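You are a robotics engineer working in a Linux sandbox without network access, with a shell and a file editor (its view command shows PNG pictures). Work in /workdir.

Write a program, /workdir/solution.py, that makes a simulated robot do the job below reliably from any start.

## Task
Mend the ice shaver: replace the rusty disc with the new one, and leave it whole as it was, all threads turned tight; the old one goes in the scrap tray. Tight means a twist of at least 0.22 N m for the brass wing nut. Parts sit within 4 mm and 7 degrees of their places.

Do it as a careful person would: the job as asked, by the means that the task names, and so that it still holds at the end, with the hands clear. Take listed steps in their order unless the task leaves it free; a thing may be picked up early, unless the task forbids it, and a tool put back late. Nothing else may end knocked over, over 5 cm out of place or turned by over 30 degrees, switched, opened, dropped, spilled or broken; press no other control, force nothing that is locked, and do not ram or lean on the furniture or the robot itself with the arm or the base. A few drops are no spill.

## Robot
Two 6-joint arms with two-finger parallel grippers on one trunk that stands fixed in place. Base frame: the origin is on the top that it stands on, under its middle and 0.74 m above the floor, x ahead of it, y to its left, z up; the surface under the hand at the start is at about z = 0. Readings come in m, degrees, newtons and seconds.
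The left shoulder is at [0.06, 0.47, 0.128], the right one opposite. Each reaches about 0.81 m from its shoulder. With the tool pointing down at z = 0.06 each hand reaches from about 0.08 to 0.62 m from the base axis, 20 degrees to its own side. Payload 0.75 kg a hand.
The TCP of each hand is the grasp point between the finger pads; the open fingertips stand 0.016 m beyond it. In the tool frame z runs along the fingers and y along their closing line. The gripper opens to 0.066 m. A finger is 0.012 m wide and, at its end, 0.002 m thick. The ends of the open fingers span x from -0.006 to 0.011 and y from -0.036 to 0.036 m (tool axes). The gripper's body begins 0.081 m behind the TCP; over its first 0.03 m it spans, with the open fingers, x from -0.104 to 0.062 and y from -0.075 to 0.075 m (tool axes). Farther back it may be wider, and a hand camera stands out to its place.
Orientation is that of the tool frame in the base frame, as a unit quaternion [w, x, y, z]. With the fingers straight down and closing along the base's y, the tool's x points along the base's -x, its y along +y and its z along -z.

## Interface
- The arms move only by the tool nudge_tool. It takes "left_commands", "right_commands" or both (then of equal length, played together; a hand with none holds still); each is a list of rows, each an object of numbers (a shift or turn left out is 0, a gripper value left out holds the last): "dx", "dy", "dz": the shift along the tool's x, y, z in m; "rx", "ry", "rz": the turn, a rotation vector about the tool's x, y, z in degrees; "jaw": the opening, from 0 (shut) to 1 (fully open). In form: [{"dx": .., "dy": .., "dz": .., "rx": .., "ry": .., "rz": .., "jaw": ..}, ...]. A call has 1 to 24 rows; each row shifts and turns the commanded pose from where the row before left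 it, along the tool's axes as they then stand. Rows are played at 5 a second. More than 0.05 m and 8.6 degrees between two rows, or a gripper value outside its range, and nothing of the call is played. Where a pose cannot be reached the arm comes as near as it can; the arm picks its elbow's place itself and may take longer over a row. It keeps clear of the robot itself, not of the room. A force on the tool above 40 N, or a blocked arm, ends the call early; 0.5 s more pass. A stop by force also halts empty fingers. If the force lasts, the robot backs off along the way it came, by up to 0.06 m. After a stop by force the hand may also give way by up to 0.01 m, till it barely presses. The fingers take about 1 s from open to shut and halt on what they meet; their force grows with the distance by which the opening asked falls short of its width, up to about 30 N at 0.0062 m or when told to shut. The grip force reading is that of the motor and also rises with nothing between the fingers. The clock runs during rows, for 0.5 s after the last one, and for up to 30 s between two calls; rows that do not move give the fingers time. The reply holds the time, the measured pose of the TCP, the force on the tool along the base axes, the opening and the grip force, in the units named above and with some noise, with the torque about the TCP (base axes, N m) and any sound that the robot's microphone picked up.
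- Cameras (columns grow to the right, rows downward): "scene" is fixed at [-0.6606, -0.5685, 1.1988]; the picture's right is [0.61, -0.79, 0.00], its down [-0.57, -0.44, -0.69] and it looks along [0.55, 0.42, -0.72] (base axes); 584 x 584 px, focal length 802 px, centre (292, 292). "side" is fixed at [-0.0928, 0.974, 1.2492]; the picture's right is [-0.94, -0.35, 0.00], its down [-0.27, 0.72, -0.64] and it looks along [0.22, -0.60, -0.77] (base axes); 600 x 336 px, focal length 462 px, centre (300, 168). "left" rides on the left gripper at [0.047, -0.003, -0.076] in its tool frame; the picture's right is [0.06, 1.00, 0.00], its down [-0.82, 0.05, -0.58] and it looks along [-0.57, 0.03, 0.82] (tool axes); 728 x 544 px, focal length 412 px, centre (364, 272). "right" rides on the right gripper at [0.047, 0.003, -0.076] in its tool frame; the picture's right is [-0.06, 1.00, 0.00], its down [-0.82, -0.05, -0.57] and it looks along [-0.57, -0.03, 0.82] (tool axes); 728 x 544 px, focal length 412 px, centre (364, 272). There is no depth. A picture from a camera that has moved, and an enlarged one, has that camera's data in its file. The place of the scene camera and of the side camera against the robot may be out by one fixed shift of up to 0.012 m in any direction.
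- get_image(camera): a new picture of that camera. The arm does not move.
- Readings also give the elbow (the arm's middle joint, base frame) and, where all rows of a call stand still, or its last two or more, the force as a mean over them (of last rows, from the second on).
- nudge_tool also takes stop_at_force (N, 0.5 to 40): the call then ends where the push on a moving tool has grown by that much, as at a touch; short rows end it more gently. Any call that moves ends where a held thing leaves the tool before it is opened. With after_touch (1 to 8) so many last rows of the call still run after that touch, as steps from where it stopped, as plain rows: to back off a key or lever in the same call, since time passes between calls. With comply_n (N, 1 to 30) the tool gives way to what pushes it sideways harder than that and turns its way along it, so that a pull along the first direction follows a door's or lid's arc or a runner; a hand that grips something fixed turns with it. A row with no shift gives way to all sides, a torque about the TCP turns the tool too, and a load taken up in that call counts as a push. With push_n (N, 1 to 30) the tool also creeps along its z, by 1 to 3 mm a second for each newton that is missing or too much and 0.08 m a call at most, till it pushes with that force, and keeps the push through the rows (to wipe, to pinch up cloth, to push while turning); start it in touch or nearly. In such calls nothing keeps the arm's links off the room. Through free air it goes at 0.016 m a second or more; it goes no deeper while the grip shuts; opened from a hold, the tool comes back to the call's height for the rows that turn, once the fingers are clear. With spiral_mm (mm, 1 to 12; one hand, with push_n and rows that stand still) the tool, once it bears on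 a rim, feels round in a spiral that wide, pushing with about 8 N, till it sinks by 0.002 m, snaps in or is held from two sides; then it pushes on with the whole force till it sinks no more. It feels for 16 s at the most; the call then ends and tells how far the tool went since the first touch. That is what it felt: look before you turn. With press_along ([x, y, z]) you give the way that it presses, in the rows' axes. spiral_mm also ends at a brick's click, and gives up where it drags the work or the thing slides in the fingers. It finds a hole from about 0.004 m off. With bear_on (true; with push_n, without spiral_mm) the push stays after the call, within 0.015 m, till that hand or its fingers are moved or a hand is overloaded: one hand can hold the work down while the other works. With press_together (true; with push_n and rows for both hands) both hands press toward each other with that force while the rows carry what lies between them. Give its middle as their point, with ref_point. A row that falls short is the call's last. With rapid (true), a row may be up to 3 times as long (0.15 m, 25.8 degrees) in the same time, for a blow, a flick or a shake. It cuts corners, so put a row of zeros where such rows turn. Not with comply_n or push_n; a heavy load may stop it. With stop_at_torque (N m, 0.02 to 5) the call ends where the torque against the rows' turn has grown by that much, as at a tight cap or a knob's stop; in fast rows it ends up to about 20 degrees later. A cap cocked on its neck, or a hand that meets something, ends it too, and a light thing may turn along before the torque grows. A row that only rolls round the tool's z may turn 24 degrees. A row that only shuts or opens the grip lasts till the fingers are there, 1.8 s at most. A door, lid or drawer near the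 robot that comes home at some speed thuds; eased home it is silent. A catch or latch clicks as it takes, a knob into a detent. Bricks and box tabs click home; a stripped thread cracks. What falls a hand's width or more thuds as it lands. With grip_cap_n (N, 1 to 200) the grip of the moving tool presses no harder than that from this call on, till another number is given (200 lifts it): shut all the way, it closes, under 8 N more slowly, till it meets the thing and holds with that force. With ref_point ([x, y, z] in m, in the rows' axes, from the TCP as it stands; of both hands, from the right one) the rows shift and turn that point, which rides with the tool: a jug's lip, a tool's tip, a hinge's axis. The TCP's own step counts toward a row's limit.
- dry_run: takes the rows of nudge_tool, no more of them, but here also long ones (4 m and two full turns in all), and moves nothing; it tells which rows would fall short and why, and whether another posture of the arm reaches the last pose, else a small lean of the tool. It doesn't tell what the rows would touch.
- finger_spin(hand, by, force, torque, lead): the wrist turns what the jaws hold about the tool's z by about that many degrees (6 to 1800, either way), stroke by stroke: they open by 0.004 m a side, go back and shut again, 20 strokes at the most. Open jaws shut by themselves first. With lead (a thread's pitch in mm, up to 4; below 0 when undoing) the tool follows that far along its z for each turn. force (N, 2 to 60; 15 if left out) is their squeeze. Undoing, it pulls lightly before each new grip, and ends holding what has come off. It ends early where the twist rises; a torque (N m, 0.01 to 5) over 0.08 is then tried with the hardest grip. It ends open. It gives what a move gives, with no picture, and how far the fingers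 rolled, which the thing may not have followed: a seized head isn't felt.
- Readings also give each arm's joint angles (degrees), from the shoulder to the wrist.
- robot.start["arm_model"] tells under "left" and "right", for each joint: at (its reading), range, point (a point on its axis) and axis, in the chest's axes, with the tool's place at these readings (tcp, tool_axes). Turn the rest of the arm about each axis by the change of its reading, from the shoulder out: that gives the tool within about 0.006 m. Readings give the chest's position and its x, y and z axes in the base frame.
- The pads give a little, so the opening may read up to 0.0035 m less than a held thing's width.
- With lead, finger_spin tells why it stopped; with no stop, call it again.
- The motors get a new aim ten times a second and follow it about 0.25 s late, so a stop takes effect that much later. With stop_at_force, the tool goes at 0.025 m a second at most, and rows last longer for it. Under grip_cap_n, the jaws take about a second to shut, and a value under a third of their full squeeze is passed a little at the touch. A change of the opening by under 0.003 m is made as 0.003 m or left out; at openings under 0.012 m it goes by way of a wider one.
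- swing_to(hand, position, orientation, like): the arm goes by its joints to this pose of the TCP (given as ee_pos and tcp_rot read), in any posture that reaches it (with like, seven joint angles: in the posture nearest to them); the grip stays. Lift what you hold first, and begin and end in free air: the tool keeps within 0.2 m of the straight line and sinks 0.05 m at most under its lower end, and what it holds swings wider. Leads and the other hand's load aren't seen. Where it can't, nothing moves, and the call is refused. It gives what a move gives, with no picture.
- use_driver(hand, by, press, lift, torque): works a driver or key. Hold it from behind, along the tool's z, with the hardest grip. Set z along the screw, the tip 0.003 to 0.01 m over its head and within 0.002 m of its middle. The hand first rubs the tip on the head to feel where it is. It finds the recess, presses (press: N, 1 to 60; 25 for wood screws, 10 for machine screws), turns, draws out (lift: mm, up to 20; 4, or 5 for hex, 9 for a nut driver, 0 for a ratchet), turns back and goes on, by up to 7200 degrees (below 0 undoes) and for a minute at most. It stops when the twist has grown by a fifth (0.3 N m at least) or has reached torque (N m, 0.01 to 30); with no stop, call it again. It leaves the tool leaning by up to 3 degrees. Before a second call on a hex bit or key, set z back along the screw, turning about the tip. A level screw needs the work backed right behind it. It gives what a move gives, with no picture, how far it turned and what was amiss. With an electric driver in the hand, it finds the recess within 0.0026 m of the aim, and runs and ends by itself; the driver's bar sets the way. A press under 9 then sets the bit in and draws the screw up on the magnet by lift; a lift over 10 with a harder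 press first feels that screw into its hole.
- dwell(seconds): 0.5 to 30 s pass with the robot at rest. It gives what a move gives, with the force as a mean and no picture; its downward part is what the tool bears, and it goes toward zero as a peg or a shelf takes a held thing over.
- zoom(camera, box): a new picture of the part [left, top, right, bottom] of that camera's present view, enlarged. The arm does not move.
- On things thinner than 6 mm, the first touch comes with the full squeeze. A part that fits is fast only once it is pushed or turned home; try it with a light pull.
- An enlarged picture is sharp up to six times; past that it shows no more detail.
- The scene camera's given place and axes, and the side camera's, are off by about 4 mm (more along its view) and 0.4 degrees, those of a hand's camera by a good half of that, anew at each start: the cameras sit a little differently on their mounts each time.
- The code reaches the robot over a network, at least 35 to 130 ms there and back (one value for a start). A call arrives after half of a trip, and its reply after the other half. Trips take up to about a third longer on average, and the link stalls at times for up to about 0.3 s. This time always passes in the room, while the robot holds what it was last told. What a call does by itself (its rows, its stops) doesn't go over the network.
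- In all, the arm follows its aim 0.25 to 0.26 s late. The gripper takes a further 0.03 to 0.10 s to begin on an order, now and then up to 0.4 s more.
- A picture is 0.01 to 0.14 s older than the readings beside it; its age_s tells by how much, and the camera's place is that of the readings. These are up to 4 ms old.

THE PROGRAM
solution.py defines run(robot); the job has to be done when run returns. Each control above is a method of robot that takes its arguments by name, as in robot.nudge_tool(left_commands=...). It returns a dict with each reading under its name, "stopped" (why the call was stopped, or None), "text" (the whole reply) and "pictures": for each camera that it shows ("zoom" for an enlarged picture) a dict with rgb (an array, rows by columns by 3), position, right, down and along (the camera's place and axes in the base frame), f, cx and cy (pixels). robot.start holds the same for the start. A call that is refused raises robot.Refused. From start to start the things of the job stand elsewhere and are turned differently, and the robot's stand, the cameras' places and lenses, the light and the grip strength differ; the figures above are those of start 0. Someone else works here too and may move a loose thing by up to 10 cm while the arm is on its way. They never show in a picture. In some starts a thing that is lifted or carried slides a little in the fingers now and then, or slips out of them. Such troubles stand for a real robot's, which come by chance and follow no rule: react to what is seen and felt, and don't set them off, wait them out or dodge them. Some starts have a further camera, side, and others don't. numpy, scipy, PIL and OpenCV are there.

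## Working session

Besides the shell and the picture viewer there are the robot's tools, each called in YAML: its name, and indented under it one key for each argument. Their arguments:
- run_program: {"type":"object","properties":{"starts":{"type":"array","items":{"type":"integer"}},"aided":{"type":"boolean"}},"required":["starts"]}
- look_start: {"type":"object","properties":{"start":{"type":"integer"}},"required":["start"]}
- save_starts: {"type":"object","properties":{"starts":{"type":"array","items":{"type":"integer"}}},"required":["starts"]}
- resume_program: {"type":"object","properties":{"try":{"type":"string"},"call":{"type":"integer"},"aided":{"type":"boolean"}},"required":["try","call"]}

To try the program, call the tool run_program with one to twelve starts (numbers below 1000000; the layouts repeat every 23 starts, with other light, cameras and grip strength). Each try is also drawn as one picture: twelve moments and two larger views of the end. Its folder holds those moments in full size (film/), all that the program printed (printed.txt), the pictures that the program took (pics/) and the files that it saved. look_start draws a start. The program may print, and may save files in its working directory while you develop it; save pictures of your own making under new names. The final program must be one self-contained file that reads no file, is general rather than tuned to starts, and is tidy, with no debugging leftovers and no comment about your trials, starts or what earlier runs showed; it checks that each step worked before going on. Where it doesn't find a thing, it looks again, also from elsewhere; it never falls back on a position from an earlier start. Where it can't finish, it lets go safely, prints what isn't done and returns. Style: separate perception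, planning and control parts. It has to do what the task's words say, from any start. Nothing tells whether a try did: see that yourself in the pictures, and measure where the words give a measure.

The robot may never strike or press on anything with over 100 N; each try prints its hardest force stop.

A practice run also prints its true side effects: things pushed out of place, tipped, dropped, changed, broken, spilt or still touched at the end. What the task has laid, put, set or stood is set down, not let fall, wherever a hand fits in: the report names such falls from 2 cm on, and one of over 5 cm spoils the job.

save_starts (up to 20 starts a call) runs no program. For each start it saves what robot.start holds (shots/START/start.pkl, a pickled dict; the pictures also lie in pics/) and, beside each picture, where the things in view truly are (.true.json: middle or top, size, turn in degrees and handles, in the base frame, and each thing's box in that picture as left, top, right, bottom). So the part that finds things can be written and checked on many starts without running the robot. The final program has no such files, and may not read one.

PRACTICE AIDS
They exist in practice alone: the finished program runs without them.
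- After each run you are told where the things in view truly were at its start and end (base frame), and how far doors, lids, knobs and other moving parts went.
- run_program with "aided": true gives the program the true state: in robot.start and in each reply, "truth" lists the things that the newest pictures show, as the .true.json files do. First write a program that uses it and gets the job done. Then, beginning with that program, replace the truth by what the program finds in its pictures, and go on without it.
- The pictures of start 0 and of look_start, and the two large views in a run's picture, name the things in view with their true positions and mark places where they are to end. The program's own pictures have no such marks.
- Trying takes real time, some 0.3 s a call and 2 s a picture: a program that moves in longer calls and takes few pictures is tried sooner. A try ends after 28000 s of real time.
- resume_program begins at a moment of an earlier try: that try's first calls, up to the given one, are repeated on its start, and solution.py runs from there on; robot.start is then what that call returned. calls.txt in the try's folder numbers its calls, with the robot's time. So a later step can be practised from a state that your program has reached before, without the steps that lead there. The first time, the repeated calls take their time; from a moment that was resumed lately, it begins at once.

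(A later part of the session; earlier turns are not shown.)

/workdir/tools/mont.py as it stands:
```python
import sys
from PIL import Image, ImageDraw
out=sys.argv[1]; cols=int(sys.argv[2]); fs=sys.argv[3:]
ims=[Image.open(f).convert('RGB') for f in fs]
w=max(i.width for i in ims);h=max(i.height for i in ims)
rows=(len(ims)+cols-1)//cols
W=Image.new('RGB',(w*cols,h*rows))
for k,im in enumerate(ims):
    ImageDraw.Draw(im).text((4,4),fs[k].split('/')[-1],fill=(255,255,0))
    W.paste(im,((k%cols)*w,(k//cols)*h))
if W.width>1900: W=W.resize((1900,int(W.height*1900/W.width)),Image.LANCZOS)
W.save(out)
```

run_program:
  starts: [3]
  aided: true

```text
start 3: the program ran to its end; ended at 0 s after 6 calls; force stops 0; side effects: none; picture: runs/004_start3/film.png
truly, at the start (base frame, m): new disc middle [0.18, 0.316, 0.009], turned -58.0 degrees; ice drum middle [0.13, 0.1, 0.112], turned -90.0 degrees; press spindle middle [0.13, 0.1, 0.146], turned -90.0 degrees; cross bar middle [0.13, 0.1, 0.163], turned -90.0 degrees; hand wheel middle [0.13, 0.099, 0.206], turned -90.0 degrees; brass wing nut middle [0.13, 0.178, 0.174], turned -90.0 degrees; brass wing nut middle [0.13, 0.022, 0.173], turned -90.0 degrees; rusty disc middle [0.13, 0.1, 0.091], turned -90.0 degrees; shave tray top [0.21, -0.27, 0.004], turned -90.0 degrees; shaver leaflet middle [0.496, 0.329, 0.133], turned -82.0 degrees; scrap tray middle [0.21, -0.27, 0.011], turned -90.0 degrees
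truly, at the end (base frame, m): new disc middle [0.18, 0.316, 0.009], turned -58.0 degrees; ice drum middle [0.13, 0.1, 0.112], turned -90.0 degrees; press spindle middle [0.13, 0.1, 0.146], turned -90.0 degrees; cross bar middle [0.13, 0.1, 0.163], turned -90.0 degrees; hand wheel middle [0.13, 0.099, 0.206], turned -90.0 degrees; brass wing nut middle [0.13, 0.178, 0.174], turned -90.0 degrees; brass wing nut middle [0.13, 0.022, 0.173], turned -90.0 degrees; rusty disc middle [0.13, 0.1, 0.091], turned -90.0 degrees; shave tray top [0.21, -0.27, 0.004], turned -90.0 degrees; shaver leaflet middle [0.496, 0.329, 0.133], turned -82.0 degrees; scrap tray middle [0.21, -0.27, 0.011], turned -90.0 degrees
[{'name': 'new disc', 'centre': [0.18, 0.316, 0.009], 'size': [0.1, 0.12, 0.018], 'yaw': -58.0, 'tilt': 0, 'foot_top_z': [0.0, 0.018]}, {'name': 'ice drum', 'centre': [0.13, 0.1, 0.112], 'size': [0.1, 0.098, 0.052], 'yaw': -90.0, 'tilt': 0, 'foot_top_z': [0.086, 0.138]}, {'name': 'press spindle', 'centre': [0.13, 0.1, 0.146], 'size': [0.089, 0.089, 0.109], 'yaw': -90.0, 'tilt': 0, 'foot_top_z': [0.092, 0.201]}, {'name': 'cross bar', 'centre': [0.13, 0.1, 0.163], 'size': [0.184, 0.028, 0.026], 'yaw': -90.0, 'tilt': 0, 'foot_top_z': [0.15, 0.176]}, {'name': 'hand wheel', 'centre': [0.13, 0.099, 0.206], 'size': [0.1, 0.1, 0.042], 'yaw': -90.0, 'tilt': 1, 'foot_top_z': [0.183, 0.228]}, {'name': 'brass wing nut', 'centre': [0.13, 0.178, 0.174], 'size': [0.04, 0.017, 0.023], 'yaw': -90.0, 'tilt': 0, 'foot_top_z': [0.162, 0.185]}, {'name': 'brass wing nut', 'centre': [0.13, 0.022, 0.173], 'size': [0.04, 0.017, 0.023], 'yaw': -90.0, 'tilt': 0, 'foot_top_z': [0.162, 0.185]}, {'name': 'rusty disc', 'centre': [0.13, 0.1, 0.091], 'size': [0.1, 0.12, 0.018], 'yaw': -90.0, 'tilt': 0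, 'foot_top_z': [0.082, 0.1]}, {'name': 'shave tray', 'top': [0.21, -0.27, 0.004], 'size': [0.154, 0.144], 'yaw': -90.0}, {'name': 'shaver leaflet', 'centre': [0.496, 0.329, 0.133], 'size': [0.42, 0.193, 0.265], 'yaw': -82.0, 'tilt': 0, 'foot_top_z': [0.0, 0.265]}, {'name': 'scrap tray', 'centre': [0.21, -0.27, 0.011], 'size': [0.16, 0.15, 0.022], 'yaw': -90.0, 'tilt': 0, 'foot_top_z': [0.0, 0.022]}]
```

```bash
cd /workdir; d=$(ls -d runs/* | tail -1); python3 tools/mont.py /tmp/a.png 3 $d/pics/00[1-6]_zoom.png
```

```text
(no output)
```

View /tmp/a.png

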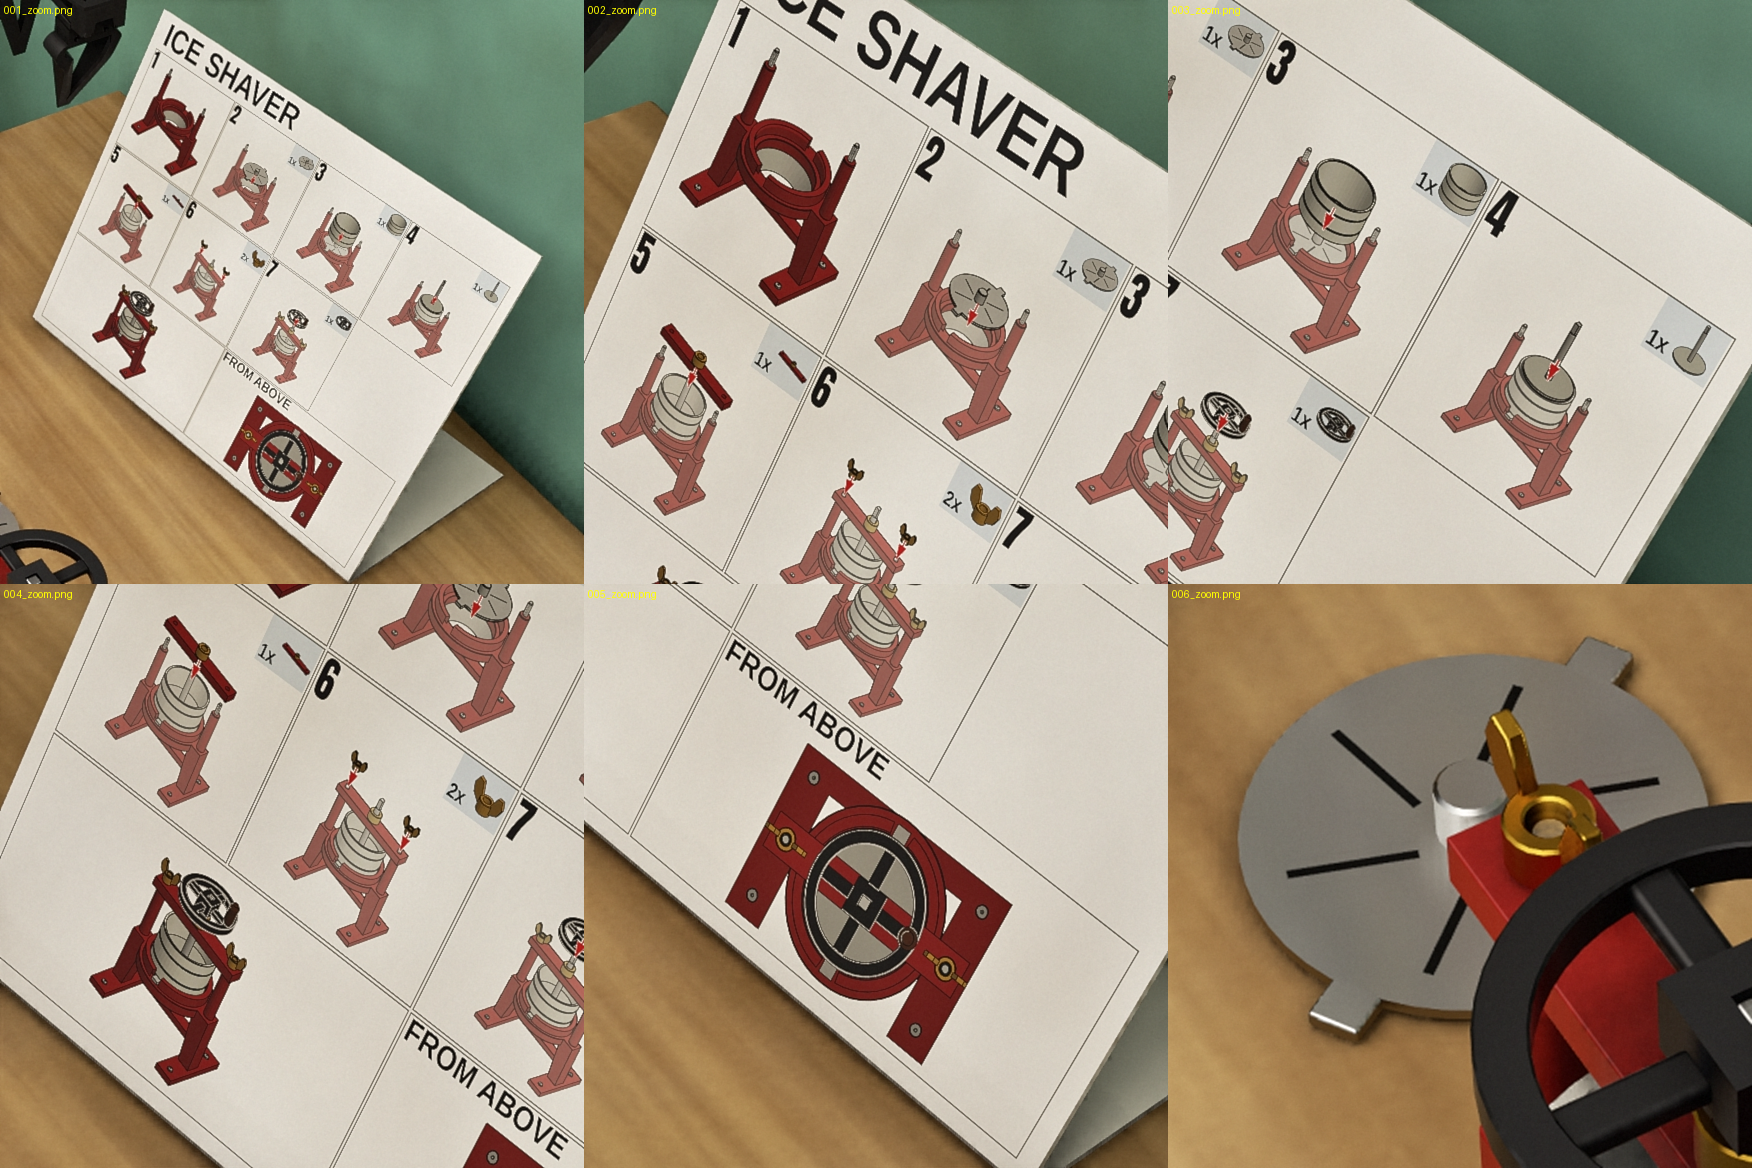

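```bash
cd /workdir; cat > solution.py <<'E'
import numpy as np, os, time, sys, pickle
from scipy.spatial.transform import Rotation as Rot
def Rq(q): return Rot.from_quat([q[1],q[2],q[3],q[0]]).as_matrix()
def qR(R):
    q=Rot.from_matrix(R).as_quat(); return [float(q[3]),float(q[0]),float(q[1]),float(q[2])]
def down(yaw):
    return Rot.from_euler('z',yaw,degrees=True).as_matrix()@np.diag([-1.,1,-1])
def run(robot):
    print(os.getcwd(), os.listdir('.'), os.cpu_count(), sys.version, os.path.exists('/workdir/tools'))
    import cv2, scipy; print(cv2.__version__, scipy.__version__, np.__version__)
    def show(r,tag):
        print('--',tag, round(time.time()-t0,1), r.get('time_s'), r['left_ee_pos'], np.round(Rot.from_matrix(Rq(r['left_tcp_rot'])@down(0).T).as_rotvec(degrees=True),2), r['left_force'], r['left_wrist_torque'], r['left_joint angles'], list(r['pictures']), r['stopped'])
    t0=time.time()
    r=robot.nudge_tool(left_commands=[{}]); print(r['text']); print(r.keys()); show(r,'zero')
    for i in range(3):
        r=robot.nudge_tool(left_commands=[{}]); show(r,'zero')
    r=robot.swing_to(hand='left',position=[0.13,0.2,0.33],orientation=qR(down(-90))); print(r['text']); show(r,'swing')
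    r=robot.get_image(camera='left')
    for i in range(2):
        r=robot.nudge_tool(left_commands=[{}]); show(r,'zero')
    for ax in ('dx','dy','dz'):
        for s in (1,1,1,1,1,1,-1,-1,-1,-1,-1,-1):
            r=robot.nudge_tool(left_commands=[{ax:0.001*s}]); show(r,ax+str(s))
    r=robot.dwell(seconds=3); show(r,'dwell')
    r=robot.dry_run(left_commands=[{'dx':-0.2},{'dy':0.2},{'rz':170}]); print(r['text'], r.keys())
    r=robot.get_image(camera='scene')
    r=robot.get_image(camera='side')
    print(time.time()-t0)
    open('test.txt','w').write('x')
E
```

```text
(no output)
```

run_program:
  starts: [3]
  aided: true

```text
start 3: the program ran to its end; ended at 38 s after 48 calls; force stops 0; side effects: none; picture: runs/005_start3/film.png
truly, at the start (base frame, m): new disc middle [0.18, 0.316, 0.009], turned -58.0 degrees; ice drum middle [0.13, 0.1, 0.112], turned -90.0 degrees; press spindle middle [0.13, 0.1, 0.146], turned -90.0 degrees; cross bar middle [0.13, 0.1, 0.163], turned -90.0 degrees; hand wheel middle [0.13, 0.099, 0.206], turned -90.0 degrees; brass wing nut middle [0.13, 0.178, 0.174], turned -90.0 degrees; brass wing nut middle [0.13, 0.022, 0.173], turned -90.0 degrees; rusty disc middle [0.13, 0.1, 0.091], turned -90.0 degrees; shave tray top [0.21, -0.27, 0.004], turned -90.0 degrees; shaver leaflet middle [0.496, 0.329, 0.133], turned -82.0 degrees; scrap tray middle [0.21, -0.27, 0.011], turned -90.0 degrees
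truly, at the end (base frame, m): new disc middle [0.18, 0.316, 0.009], turned -58.0 degrees; ice drum middle [0.13, 0.1, 0.112], turned -90.0 degrees; press spindle middle [0.13, 0.1, 0.146], turned -90.0 degrees; cross bar middle [0.13, 0.1, 0.163], turned -90.0 degrees; hand wheel middle [0.13, 0.099, 0.206], turned -90.0 degrees; brass wing nut middle [0.13, 0.178, 0.174], turned -90.0 degrees; brass wing nut middle [0.13, 0.022, 0.173], turned -90.0 degrees; rusty disc middle [0.13, 0.1, 0.091], turned -90.0 degrees; shave tray top [0.21, -0.27, 0.004], turned -90.0 degrees; scrap tray middle [0.21, -0.27, 0.011], turned -90.0 degrees; shaver leaflet middle [0.496, 0.329, 0.133], turned -82.0 degrees
0, 84.1, -0.2, 108.7, -14.8] [] None
-- dy-1 11.1 25.1 [0.1311, 0.2001, 0.3254] [  0.76   0.89 -89.84] [0.1, 2.0, -0.6] [0.01, 0.07, -0.01] [75.4, -11.8, 0.0, 84.1, -0.2, 108.7, -14.7] [] None
-- dz1 11.4 25.9 [0.1308, 0.1999, 0.3254] [  0.76   0.76 -90.  ] [0.2, -1.4, 2.4] [0.22, 0.13, -0.02] [75.4, -11.8, 0.0, 84.1, -0.2, 108.7, -14.6] [] None
-- dz1 11.7 26.6 [0.131, 0.1994, 0.3249] [  0.64   0.64 -90.  ] [2.0, -4.7, 5.5] [0.24, 0.1, -0.04] [75.4, -11.8, 0.0, 84.2, -0.2, 108.5, -14.6] [] None
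-- dz1 12.1 27.4 [0.1311, 0.1991, 0.3244] [  0.64   0.64 -90.  ] [2.1, -4.0, 6.0] [0.24, 0.09, -0.04] [75.4, -11.8, 0.0, 84.3, -0.2, 108.3, -14.6] [] None
-- dz1 12.4 28.1 [0.1313, 0.1984, 0.3225] [  0.64   0.64 -90.  ] [2.4, -5.0, 6.5] [0.23, 0.1, -0.02] [75.4, -11.8, 0.0, 84.6, -0.2, 108.0, -14.6] [] None
-- dz1 12.7 28.9 [0.1313, 0.1984, 0.3224] [  0.64   0.64 -90.  ] [1.6, -4.9, 6.9] [0.26, 0.09, -0.02] [75.5, -11.8, 0.0, 84.7, -0.2, 108.0, -14.6] [] None
-- dz1 13.0 29.7 [0.1313, 0.1982, 0.3202] [  0.76   0.76 -90.  ] [1.0, -6.1, 6.9] [0.27, 0.08, 0.0] [75.5, -11.8, 0.0, 85.2, -0.2, 107.6, -14.6] [] None
-- dz-1 13.3 30.4 [0.1313, 0.1982, 0.3201] [  0.76   0.76 -90.  ] [0.5, -3.0, 0.7] [-0.15, -0.01, -0.05] [75.5, -11.8, 0.0, 85.2, -0.2, 107.6, -14.6] [] None
-- dz-1 13.6 31.2 [0.1312, 0.1987, 0.3202] [  0.76   0.89 -90.  ] [1.1, -0.4, -2.3] [-0.25, -0.02, -0.05] [75.5, -11.8, 0.0, 85.2, -0.2, 107.8, -14.6] [] None
-- dz-1 13.9 31.9 [0.1309, 0.1988, 0.3201] [  0.76   0.89 -90.  ] [0.9, -0.5, -2.5] [-0.24, -0.02, -0.03] [75.5, -11.8, 0.0, 85.2, -0.2, 107.8, -14.6] [] None
-- dz-1 14.4 32.7 [0.13, 0.2001, 0.3208] [  1.02   1.15 -90.  ] [-1.1, 4.1, -7.6] [-0.26, -0.04, -0.02] [75.6, -11.8, 0.0, 85.1, -0.2, 108.2, -14.5] [] None
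-- dz-1 14.7 33.4 [0.1302, 0.2001, 0.3219] [  0.89   1.15 -90.  ] [-1.9, 4.2, -8.5] [-0.26, -0.02, -0.02] [75.6, -11.8, 0.0, 84.8, -0.2, 108.4, -14.5] [] None
-- dz-1 15.0 34.2 [0.1299, 0.2003, 0.3235] [  0.89   1.15 -90.  ] [-1.1, 5.6, -8.7] [-0.26, -0.01, -0.03] [75.6, -11.9, 0.0, 84.5, -0.2, 108.6, -14.5] [] None
-- dwell 16.1 37.7 [0.1302, 0.2001, 0.3242] [  0.89   1.02 -90.  ] [-1.5, 2.7, -5.8] [-0.23, 0.0, 0.0] [75.6, -11.8, 0.0, 84.4, -0.2, 108.7, -14.5] [] None
left hand would fall short: row 1, 2, 3 (row 1: joint 5 at its end (1 is at the shoulder); short by 0.025 m and 0.0 degrees; no clear posture reaches the last pose from here) dict_keys(['stopped', 'text', 'left hand would fall short', 'truth', 'pictures'])
17.03607702255249
```

```bash
cd /workdir; d=$(ls -d runs/* | tail -1); cat $d/printed.txt; ls $d $d/pics
```

```text
/workdir/runs/005_start3 ['.link', 'solution.py', 'printed.txt', 'pics'] 2 3.13.15 (main, Aug  5 2026, 12:25:43) [GCC 15.3.0] True
4.12.0 1.16.1 2.3.5
time_s: 0.8
left_ee_pos: [0.3363, 0.4346, 0.3354]
left_tcp_rot: [-0.006, -0.001, 1.0, 0.003]
left_force: [-1.0, -0.1, -2.5]
left_mean force: [-1.09, 0.42, -1.72]
left_wrist_torque: [-0.08, -0.26, -0.01]
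left_grip_width: 0.066
left_gripper_force: 0.0
left_joint angles: [7.5, -11.4, 0.0, 81.7, -0.2, 110.6, 7.4]
left_elbow: [0.0591, 0.4702, 0.434]
right_ee_pos: [0.3005, -0.4694, 0.3254]
right_tcp_rot: [-0.006, -0.001, 1.0, 0.002]
right_force: [-0.2, 0.1, 0.6]
right_mean force: [0.26, 0.24, 0.12]
right_wrist_torque: [-0.13, 0.02, -0.03]
right_grip_width: 0.066
right_gripper_force: 0.1
right_joint angles: [0.0, -19.1, 0.0, 90.9, 0.2, 109.0, -0.1]
right_elbow: [0.0179, -0.4698, 0.4311]
left joints allow a turn about the tool's z of: [180.0, -160.0]
chest position: [-0.0001, -0.0001, 0.128]
chest axes: [[1.0, 0.0, 0.0], [0.0, 1.0, 0.0], [0.0, 0.0, 1.0]]
dict_keys(['stopped', 'text', 'time_s', 'left_ee_pos', 'left_tcp_rot', 'left_force', 'left_mean force', 'left_wrist_torque', 'left_grip_width', 'left_gripper_force', 'left_joint angles', 'left_elbow', 'right_ee_pos', 'right_tcp_rot', 'right_force', 'right_mean force', 'right_wrist_torque', 'right_grip_width', 'right_gripper_force', 'right_joint angles', 'right_elbow', "left joints allow a turn about the tool's z of", 'chest position', 'chest axes', 'truth', 'pictures'])
-- zero 0.4 0.8 [0.3363, 0.4346, 0.3354] [0.34 0.69 0.11] [-1.0, -0.1, -2.5] [-0.08, -0.26, -0.01] [7.5, -11.4, 0.0, 81.7, -0.2, 110.6, 7.4] [] None
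-- zero 0.7 1.6 [0.3363, 0.4346, 0.3354] [0.23 0.8  0.11] [-1.8, 0.1, -1.5] [-0.12, -0.21, -0.02] [7.5, -11.4, 0.0, 81.7, -0.2, 110.6, 7.4] [] None
-- zero 1.0 2.3 [0.3363, 0.4346, 0.3354] [0.23 0.8  0.11] [-0.7, 0.6, -2.3] [-0.1, -0.24, -0.02] [7.5, -11.4, 0.0, 81.7, -0.2, 110.6, 7.4] [] None
-- zero 1.3 3.1 [0.3363, 0.4346, 0.3355] [0.23 0.8  0.11] [-0.7, 0.8, -0.5] [-0.1, -0.17, -0.05] [7.5, -11.4, 0.0, 81.7, -0.2, 110.6, 7.4] [] None
time_s: 5.1
left_ee_pos: [0.1308, 0.199, 0.3273]
left_tcp_rot: [-0.004, 0.704, 0.71, 0.001]
left_force: [1.3, -4.3, 6.2]
left_wrist_torque: [0.22, 0.07, 0.04]
left_grip_width: 0.066
left_gripper_force: 0.1
left_joint angles: [75.2, -11.9, 0.0, 83.8, 0.1, 108.6, -14.3]
left_elbow: [0.0589, 0.4729, 0.4343]
right_ee_pos: [0.3004, -0.4694, 0.3253]
right_tcp_rot: [-0.006, 0.0, 1.0, 0.002]
right_force: [0.5, 0.2, -0.6]
right_wrist_torque: [-0.09, 0.04, -0.07]
right_grip_width: 0.066
right_gripper_force: 0.1
right_joint angles: [0.0, -19.1, 0.0, 90.9, 0.2, 109.0, -0.1]
right_elbow: [0.0179, -0.4698, 0.4311]
chest position: [-0.0001, -0.0001, 0.128]
chest axes: [[1.0, 0.0, 0.0], [0.0, 1.0, 0.0], [0.0, 0.0, 1.0]]
-- swing 2.2 5.1 [0.1308, 0.199, 0.3273] [  0.13   0.51 -89.51] [1.3, -4.3, 6.2] [0.22, 0.07, 0.04] [75.2, -11.9, 0.0, 83.8, 0.1, 108.6, -14.3] [] None
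-- zero 3.1 6.0 [0.1305, 0.1993, 0.3272] [  0.51   0.51 -89.67] [-1.2, 1.1, -0.7] [-0.27, 0.01, 0.03] [75.5, -11.9, 0.0, 83.8, -0.2, 108.7, -14.3] [] None
-- zero 3.5 6.7 [0.1305, 0.1993, 0.3272] [  0.51   0.51 -89.67] [-0.2, 0.6, -0.1] [-0.24, -0.01, -0.03] [75.5, -11.9, 0.0, 83.8, -0.2, 108.7, -14.3] [] None
-- dx1 3.8 7.5 [0.1304, 0.1993, 0.3272] [  0.51   0.51 -89.67] [1.9, -3.8, 4.3] [-0.17, 0.04, -0.02] [75.5, -11.9, 0.0, 83.8, -0.2, 108.7, -14.3] [] None
-- dx1 4.1 8.2 [0.1306, 0.1999, 0.3257] [  0.64   0.76 -89.84] [2.0, -6.4, 6.6] [0.08, 0.09, -0.01] [75.5, -11.9, 0.0, 84.1, -0.2, 108.7, -14.4] [] None
-- dx1 4.4 9.0 [0.1305, 0.2, 0.3256] [  0.64   0.76 -89.84] [2.6, -7.5, 5.8] [-0.1, 0.09, -0.01] [75.5, -11.9, 0.0, 84.1, -0.2, 108.7, -14.4] [] None
-- dx1 4.7 9.7 [0.1304, 0.2003, 0.3251] [  0.76   0.89 -89.84] [1.5, -8.4, 6.8] [-0.05, 0.05, -0.02] [75.5, -11.9, 0.0, 84.2, -0.2, 108.7, -14.6] [] None
-- dx1 5.0 10.5 [0.1303, 0.2006, 0.325] [  0.76   0.89 -89.84] [2.1, -8.8, 6.4] [-0.21, 0.03, -0.02] [75.5, -11.9, 0.0, 84.3, -0.2, 108.7, -14.6] [] None
-- dx1 5.4 11.2 [0.1302, 0.2015, 0.3251] [  0.76   1.02 -89.83] [2.6, -9.9, 7.5] [-0.16, 0.04, -0.01] [75.5, -12.1, 0.0, 84.5, -0.2, 108.7, -14.6] [] None
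-- dx-1 5.7 12.0 [0.1302, 0.2017, 0.325] [  0.76   1.02 -89.83] [2.0, -8.7, 6.7] [-0.15, 0.0, -0.03] [75.5, -12.1, 0.0, 84.5, -0.2, 108.7, -14.6] [] None
-- dx-1 6.0 12.7 [0.1302, 0.2017, 0.325] [  0.76   1.02 -89.83] [1.0, -3.9, 1.7] [-0.08, 0.05, 0.0] [75.5, -12.1, 0.0, 84.5, -0.2, 108.7, -14.6] [] None
-- dx-1 6.3 13.5 [0.1302, 0.2018, 0.325] [  0.76   1.02 -89.83] [0.7, -1.6, 1.3] [-0.07, 0.04, -0.02] [75.5, -12.1, 0.0, 84.5, -0.2, 108.7, -14.6] [] None
-- dx-1 6.6 14.2 [0.1302, 0.2018, 0.325] [  0.76   1.02 -89.83] [0.1, 2.0, -2.6] [-0.06, 0.04, -0.03] [75.5, -12.1, 0.0, 84.5, -0.2, 108.7, -14.6] [] None
-- dx-1 6.9 15.0 [0.1302, 0.2017, 0.3251] [  0.76   1.02 -89.83] [0.7, 3.9, -4.9] [-0.07, 0.05, -0.01] [75.5, -12.1, 0.0, 84.5, -0.2, 108.7, -14.6] [] None
-- dx-1 7.2 15.7 [0.1302, 0.2017, 0.3252] [  0.76   0.89 -89.84] [-0.3, 4.4, -4.7] [-0.1, 0.03, -0.05] [75.5, -12.1, 0.0, 84.5, -0.2, 108.7, -14.6] [] None
-- dy1 7.6 16.5 [0.1302, 0.2016, 0.3252] [  0.76   0.89 -89.84] [-2.6, 7.6, -7.4] [-0.08, 0.03, -0.02] [75.5, -12.1, 0.0, 84.5, -0.2, 108.7, -14.6] [] None
-- dy1 7.9 17.2 [0.1304, 0.201, 0.3252] [  0.76   0.89 -90.  ] [-1.7, 7.1, -7.8] [-0.13, 0.04, 0.01] [75.5, -12.0, 0.0, 84.4, -0.2, 108.7, -14.6] [] None
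-- dy1 8.2 18.0 [0.1316, 0.2006, 0.325] [  0.76   0.89 -90.  ] [-2.7, 8.0, -7.5] [-0.09, 0.04, -0.02] [75.2, -11.9, 0.0, 84.2, -0.2, 108.7, -14.9] [] None
-- dy1 8.5 18.8 [0.1329, 0.2007, 0.3253] [  0.76   0.89 -90.  ] [-2.0, 4.7, -6.8] [-0.12, 0.03, -0.01] [75.0, -11.8, 0.0, 84.2, -0.2, 108.7, -15.1] [] None
-- dy1 8.8 19.7 [0.1332, 0.2006, 0.3254] [  0.76   0.89 -90.  ] [-1.4, 5.6, -3.3] [0.16, 0.12, -0.02] [75.0, -11.8, 0.0, 84.2, -0.2, 108.7, -15.1] [] None
-- dy1 9.1 20.4 [0.1347, 0.201, 0.3253] [  0.76   0.89 -90.  ] [-2.1, 6.0, -3.7] [0.1, 0.1, -0.02] [74.6, -11.8, 0.0, 84.1, -0.2, 108.7, -15.5] [] None
-- dy-1 9.4 21.2 [0.1347, 0.201, 0.3254] [  0.76   0.89 -90.  ] [-1.4, 3.6, -1.4] [0.12, 0.13, 0.0] [74.6, -11.8, 0.0, 84.1, -0.2, 108.7, -15.5] [] None
-- dy-1 9.9 22.1 [0.1339, 0.2007, 0.3255] [  0.76   0.89 -90.  ] [0.5, 1.9, -0.2] [0.09, 0.02, -0.03] [74.8, -11.8, 0.0, 84.1, -0.2, 108.7, -15.3] [] None
-- dy-1 10.2 22.9 [0.1338, 0.2007, 0.3255] [  0.76   0.89 -90.  ] [0.0, 2.5, -2.6] [0.09, 0.06, -0.03] [74.8, -11.8, 0.0, 84.1, -0.2, 108.7, -15.3] [] None
-- dy-1 10.5 23.6 [0.1326, 0.2004, 0.3255] [  0.76   0.89 -90.  ] [-0.2, 3.0, -3.3] [0.07, 0.03, -0.06] [75.1, -11.8, 0.0, 84.1, -0.2, 108.7, -15.0] [] None
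-- dy-1 10.8 24.4 [0.1318, 0.2001, 0.3256] [  0.76   0.89 -90.  ] [0.2, 0.9, -0.2] [0.05, 0.04, -0.05] [75.2, -11.8, 0.0, 84.1, -0.2, 108.7, -14.8] [] None
-- dy-1 11.1 25.1 [0.1311, 0.2001, 0.3254] [  0.76   0.89 -89.84] [0.1, 2.0, -0.6] [0.01, 0.07, -0.01] [75.4, -11.8, 0.0, 84.1, -0.2, 108.7, -14.7] [] None
-- dz1 11.4 25.9 [0.1308, 0.1999, 0.3254] [  0.76   0.76 -90.  ] [0.2, -1.4, 2.4] [0.22, 0.13, -0.02] [75.4, -11.8, 0.0, 84.1, -0.2, 108.7, -14.6] [] None
-- dz1 11.7 26.6 [0.131, 0.1994, 0.3249] [  0.64   0.64 -90.  ] [2.0, -4.7, 5.5] [0.24, 0.1, -0.04] [75.4, -11.8, 0.0, 84.2, -0.2, 108.5, -14.6] [] None
-- dz1 12.1 27.4 [0.1311, 0.1991, 0.3244] [  0.64   0.64 -90.  ] [2.1, -4.0, 6.0] [0.24, 0.09, -0.04] [75.4, -11.8, 0.0, 84.3, -0.2, 108.3, -14.6] [] None
-- dz1 12.4 28.1 [0.1313, 0.1984, 0.3225] [  0.64   0.64 -90.  ] [2.4, -5.0, 6.5] [0.23, 0.1, -0.02] [75.4, -11.8, 0.0, 84.6, -0.2, 108.0, -14.6] [] None
-- dz1 12.7 28.9 [0.1313, 0.1984, 0.3224] [  0.64   0.64 -90.  ] [1.6, -4.9, 6.9] [0.26, 0.09, -0.02] [75.5, -11.8, 0.0, 84.7, -0.2, 108.0, -14.6] [] None
-- dz1 13.0 29.7 [0.1313, 0.1982, 0.3202] [  0.76   0.76 -90.  ] [1.0, -6.1, 6.9] [0.27, 0.08, 0.0] [75.5, -11.8, 0.0, 85.2, -0.2, 107.6, -14.6] [] None
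-- dz-1 13.3 30.4 [0.1313, 0.1982, 0.3201] [  0.76   0.76 -90.  ] [0.5, -3.0, 0.7] [-0.15, -0.01, -0.05] [75.5, -11.8, 0.0, 85.2, -0.2, 107.6, -14.6] [] None
-- dz-1 13.6 31.2 [0.1312, 0.1987, 0.3202] [  0.76   0.89 -90.  ] [1.1, -0.4, -2.3] [-0.25, -0.02, -0.05] [75.5, -11.8, 0.0, 85.2, -0.2, 107.8, -14.6] [] None
-- dz-1 13.9 31.9 [0.1309, 0.1988, 0.3201] [  0.76   0.89 -90.  ] [0.9, -0.5, -2.5] [-0.24, -0.02, -0.03] [75.5, -11.8, 0.0, 85.2, -0.2, 107.8, -14.6] [] None
-- dz-1 14.4 32.7 [0.13, 0.2001, 0.3208] [  1.02   1.15 -90.  ] [-1.1, 4.1, -7.6] [-0.26, -0.04, -0.02] [75.6, -11.8, 0.0, 85.1, -0.2, 108.2, -14.5] [] None
-- dz-1 14.7 33.4 [0.1302, 0.2001, 0.3219] [  0.89   1.15 -90.  ] [-1.9, 4.2, -8.5] [-0.26, -0.02, -0.02] [75.6, -11.8, 0.0, 84.8, -0.2, 108.4, -14.5] [] None
-- dz-1 15.0 34.2 [0.1299, 0.2003, 0.3235] [  0.89   1.15 -90.  ] [-1.1, 5.6, -8.7] [-0.26, -0.01, -0.03] [75.6, -11.9, 0.0, 84.5, -0.2, 108.6, -14.5] [] None
-- dwell 16.1 37.7 [0.1302, 0.2001, 0.3242] [  0.89   1.02 -90.  ] [-1.5, 2.7, -5.8] [-0.23, 0.0, 0.0] [75.6, -11.8, 0.0, 84.4, -0.2, 108.7, -14.5] [] None
left hand would fall short: row 1, 2, 3 (row 1: joint 5 at its end (1 is at the shoulder); short by 0.025 m and 0.0 degrees; no clear posture reaches the last pose from here) dict_keys(['stopped', 'text', 'left hand would fall short', 'truth', 'pictures'])
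17.03607702255249
runs/005_start3:
calls.txt
film
film.png
pics
printed.txt
solution.py
test.txt

runs/005_start3/pics:
000_left.json
000_left.png
000_right.json
000_right.png
000_scene.json
000_scene.png
000_side.json
000_side.png
007_left.json
007_left.png
054_scene.json
054_scene.png
055_side.json
055_side.png
```

```bash
cd /workdir; d=runs/005_start3; python3 tools/mont.py /tmp/a.png 2 $d/pics/007_left.png $d/pics/054_scene.png $d/pics/055_side.png; cat $d/pics/007_left.json
```

```text
{"position": [0.1294, 0.2451, 0.404], "right": [0.9977, 0.068, -0.0034], "down": [0.0578, -0.8195, 0.57], "along": [0.036, -0.569, -0.8216], "f": 412.1, "cx": 364.0, "cy": 272.0, "age_s": 0.108}
```

View /tmp/a.png

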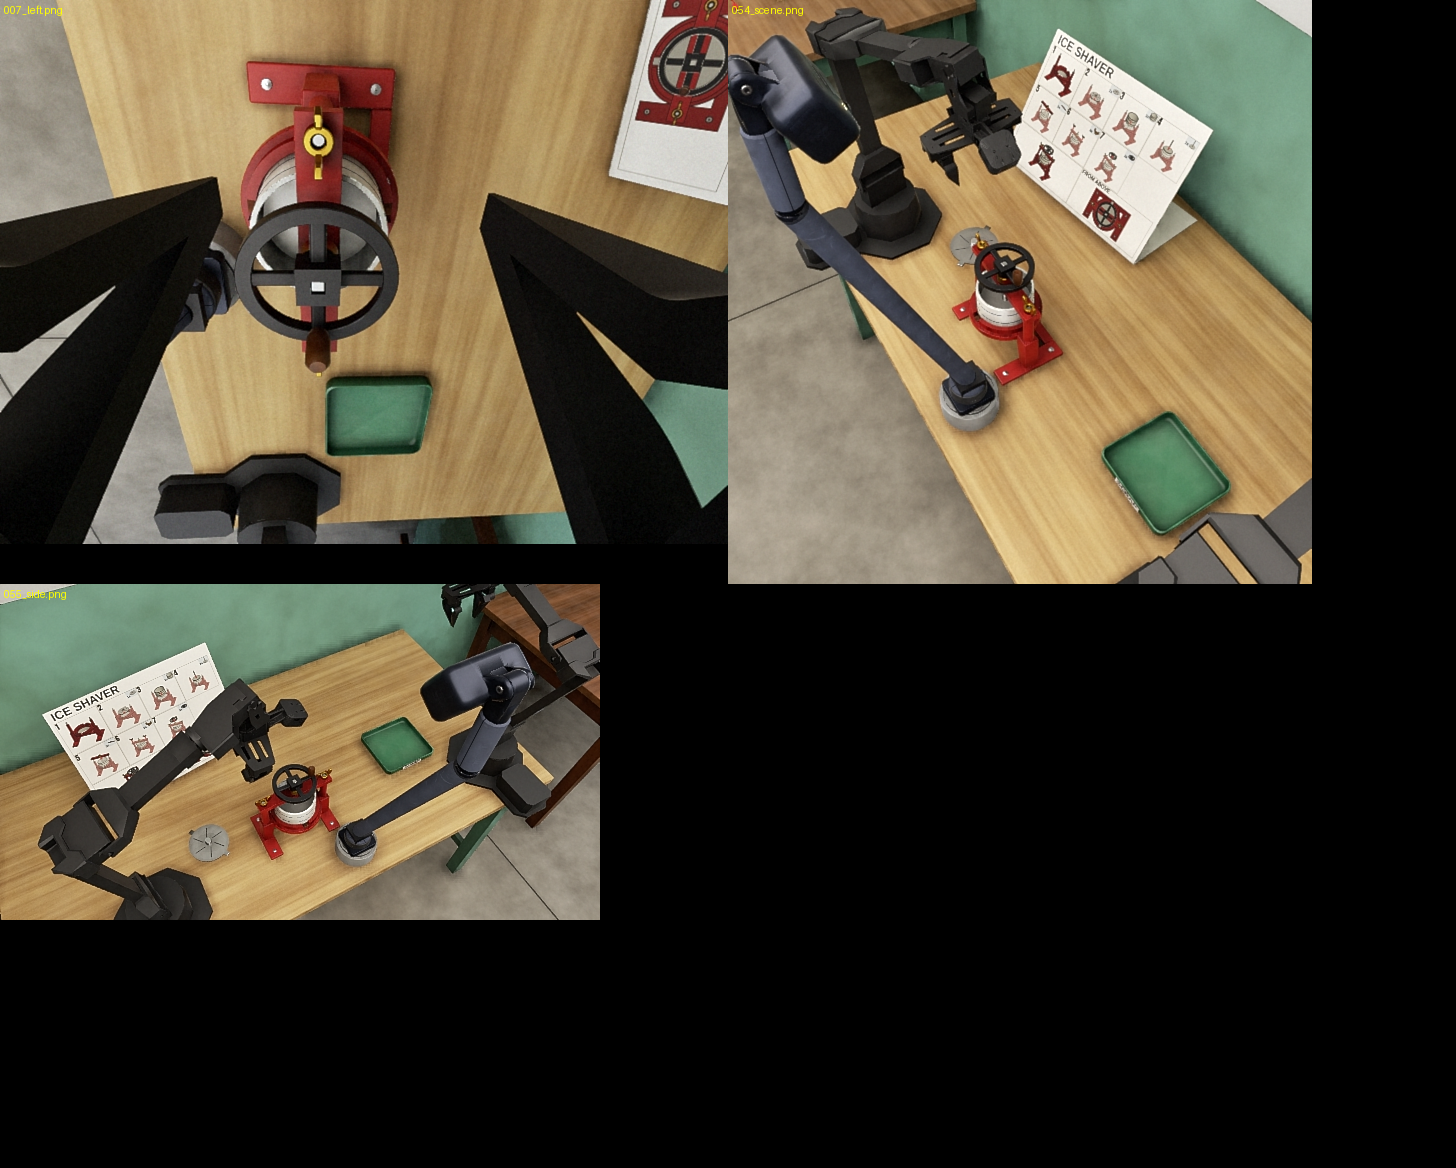

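View /tmp/m6.png

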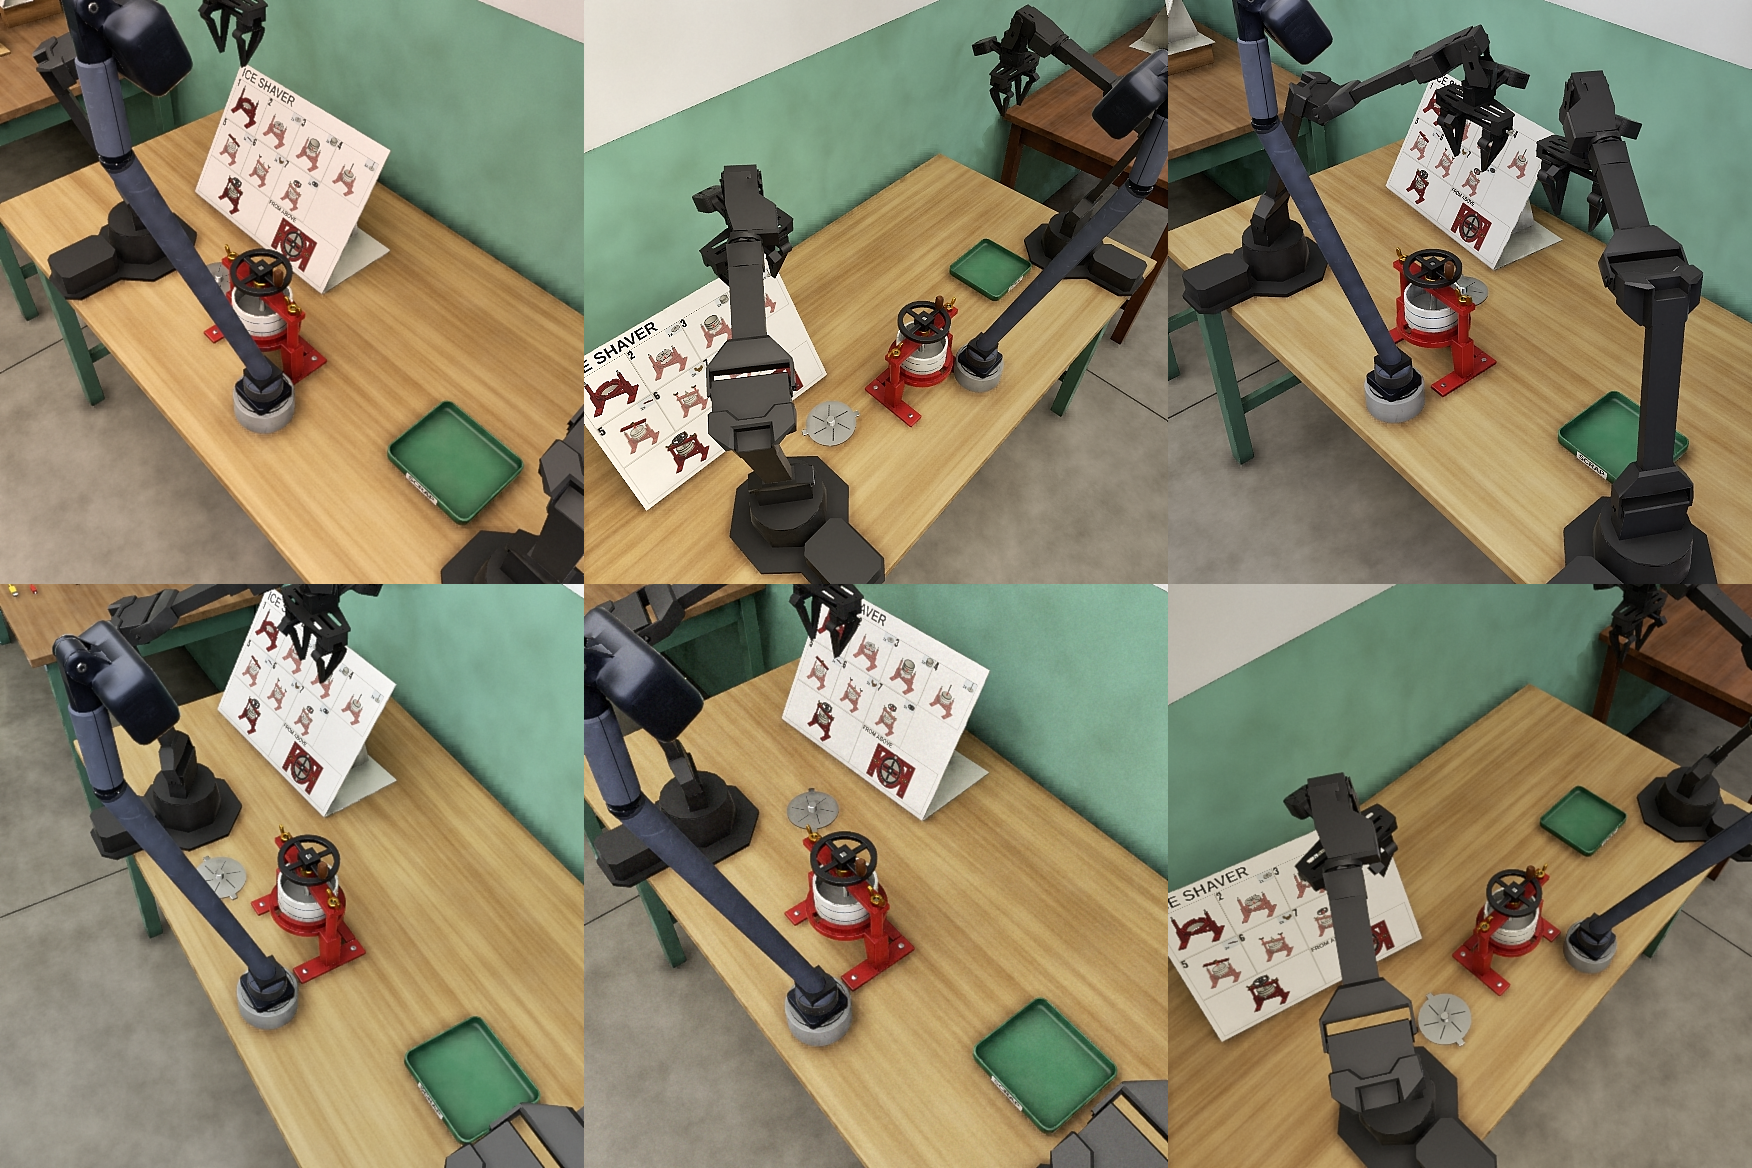

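```bash
cd /workdir; mkdir -p dev; cat > dev/base.py <<'E'
import numpy as np, pickle, time
from scipy.spatial.transform import Rotation as Rot
def Rq(q): return Rot.from_quat([q[1],q[2],q[3],q[0]]).as_matrix()
def qR(R):
    q=Rot.from_matrix(R).as_quat(); return [float(q[3]),float(q[0]),float(q[1]),float(q[2])]
def Rz(a): return Rot.from_euler('z',a,degrees=True).as_matrix()
def Ry(a): return Rot.from_euler('y',a,degrees=True).as_matrix()
def Rx(a): return Rot.from_euler('x',a,degrees=True).as_matrix()
def down(yaw,lean=0): return Rz(yaw)@Ry(-lean)@np.diag([-1.,1,-1])
def rv(R): return Rot.from_matrix(R).as_rotvec(degrees=True)
def Rv(v): return Rot.from_rotvec(v,degrees=True).as_matrix()
def proj(pic,P):
    d=np.atleast_2d(P)-pic['position']; z=d@pic['along']
    return np.c_[pic['cx']+pic['f']*(d@pic['right'])/z, pic['cy']+pic['f']*(d@pic['down'])/z]
class Dev:
    def __init__(s,robot):
        s.robot=robot; s.r=robot.start; s.shots=[]; s.log=[]
        s.cmd={h:s.pose(h) for h in('left','right')}
        s.cams={c:p for c,p in robot.start['pictures'].items()}
    def pose(s,h): return np.array(s.r[h+'_ee_pos']),Rq(s.r[h+'_tcp_rot'])
    def upd(s,r):
        s.r={**s.r,**r}; return r
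    def rows(s,h,p,R,step=0.03,ang=6):
        p0,R0=s.cmd[h]; p=np.array(p,float); w=rv(R0.T@R)
        n=int(max(1,np.ceil(np.linalg.norm(p-p0)/step),np.ceil(np.linalg.norm(w)/ang)))
        out=[];Rc=R0
        for i in range(n):
            d=Rc.T@(p-p0)/n; out.append(dict(dx=d[0],dy=d[1],dz=d[2],rx=w[0]/n,ry=w[1]/n,rz=w[2]/n)); Rc=Rc@Rv(w/n)
        s.cmd[h]=(p,R)
        return [{k:float(v) for k,v in o.items()} for o in out]
    def go(s,h,p,R,step=0.03,ang=6,**k):
        rows=s.rows(h,p,R,step,ang)+[{}]
        for i in range(0,len(rows),24):
            r=s.upd(s.robot.nudge_tool(**{h+'_commands':rows[i:i+24]},**k))
            if r['stopped']: print('STOP',r['stopped']); break
        return r
    def shot(s,cam,tag,box=None):
        r=s.robot.zoom(camera=cam,box=[float(b) for b in box]) if box is not None else s.robot.get_image(camera=cam)
        p=r['pictures']['zoom' if box is not None else cam]
        if box is None: s.cams[cam]=p
        s.shots.append(dict(tag=tag,cam=cam,pic=p,truth=r.get('truth'),state={k:v for k,v in s.r.items() if k not in('pictures','text','truth')}))
        return p
    def zoom_at(s,cam,tag,c,rad):
        p=s.cams[cam]; uv=proj(p,c)[0]; h,w=p['rgb'].shape[:2]
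        r=p['f']*rad/((np.array(c)-p['position'])@p['along'])
        b=[max(0,uv[0]-r*w/h),max(0,uv[1]-r),min(w,uv[0]+r*w/h),min(h,uv[1]+r)]
        if b[2]-b[0]<10 or b[3]-b[1]<10: return None
        return s.shot(cam,tag,b)
    def save(s): pickle.dump(s.shots,open('shots.pkl','wb'))
E
cat > solution.py <<'E'
import sys; sys.path.insert(0,'/workdir/dev')
from base import *
def run(robot):
    D=Dev(robot)
    C=np.array([0.13,0.1,0])
    D.go('left',[0.25,0.3,0.36],down(-20))
    for cam in('scene','side'):
        D.zoom_at(cam,'whole',C+[0,0,0.11],0.14)
    for i,(p,yaw,lean) in enumerate([([0.13,0.2,0.33],-90,0),([0.13,0.14,0.30],-90,-15),([0.13,0.28,0.22],-90,20),([0.13,0.3,0.12],-90,45),([0.13,0.28,0.25],-90,20),([0.22,0.24,0.28],-125,10),([0.26,0.1,0.28],-180,0),([0.27,0.1,0.2],-180,15),([0.26,0.1,0.3],-180,0),([0.2,0.2,0.33],-90,0),([0.04,0.22,0.3],-50,0)]):
        r=D.go('left',p,down(yaw,lean)); print(i,r['left_ee_pos'],r['left_joint angles'])
        D.shot('left',f'L{i}')
        D.zoom_at('left',f'L{i}z',C+[0,0,0.13],0.12)
    D.go('left',[0.2,0.32,0.36],down(-60))
    for i,(p,yaw,lean) in enumerate([([0.3,-0.15,0.3],90,0),([0.13,-0.12,0.2],90,40),([0.28,-0.08,0.14],130,50),([0.28,-0.08,0.3],130,15)]):
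        r=D.go('right',p,down(yaw,lean)); print(i,r['right_ee_pos'],r['right_joint angles'])
        D.shot('right',f'R{i}')
        D.zoom_at('right',f'R{i}z',C+[0,0,0.12],0.13)
        D.zoom_at('right',f'R{i}zz',C+[0,0,0.18],0.06)
    D.save()
E
```

```text
(no output)
```

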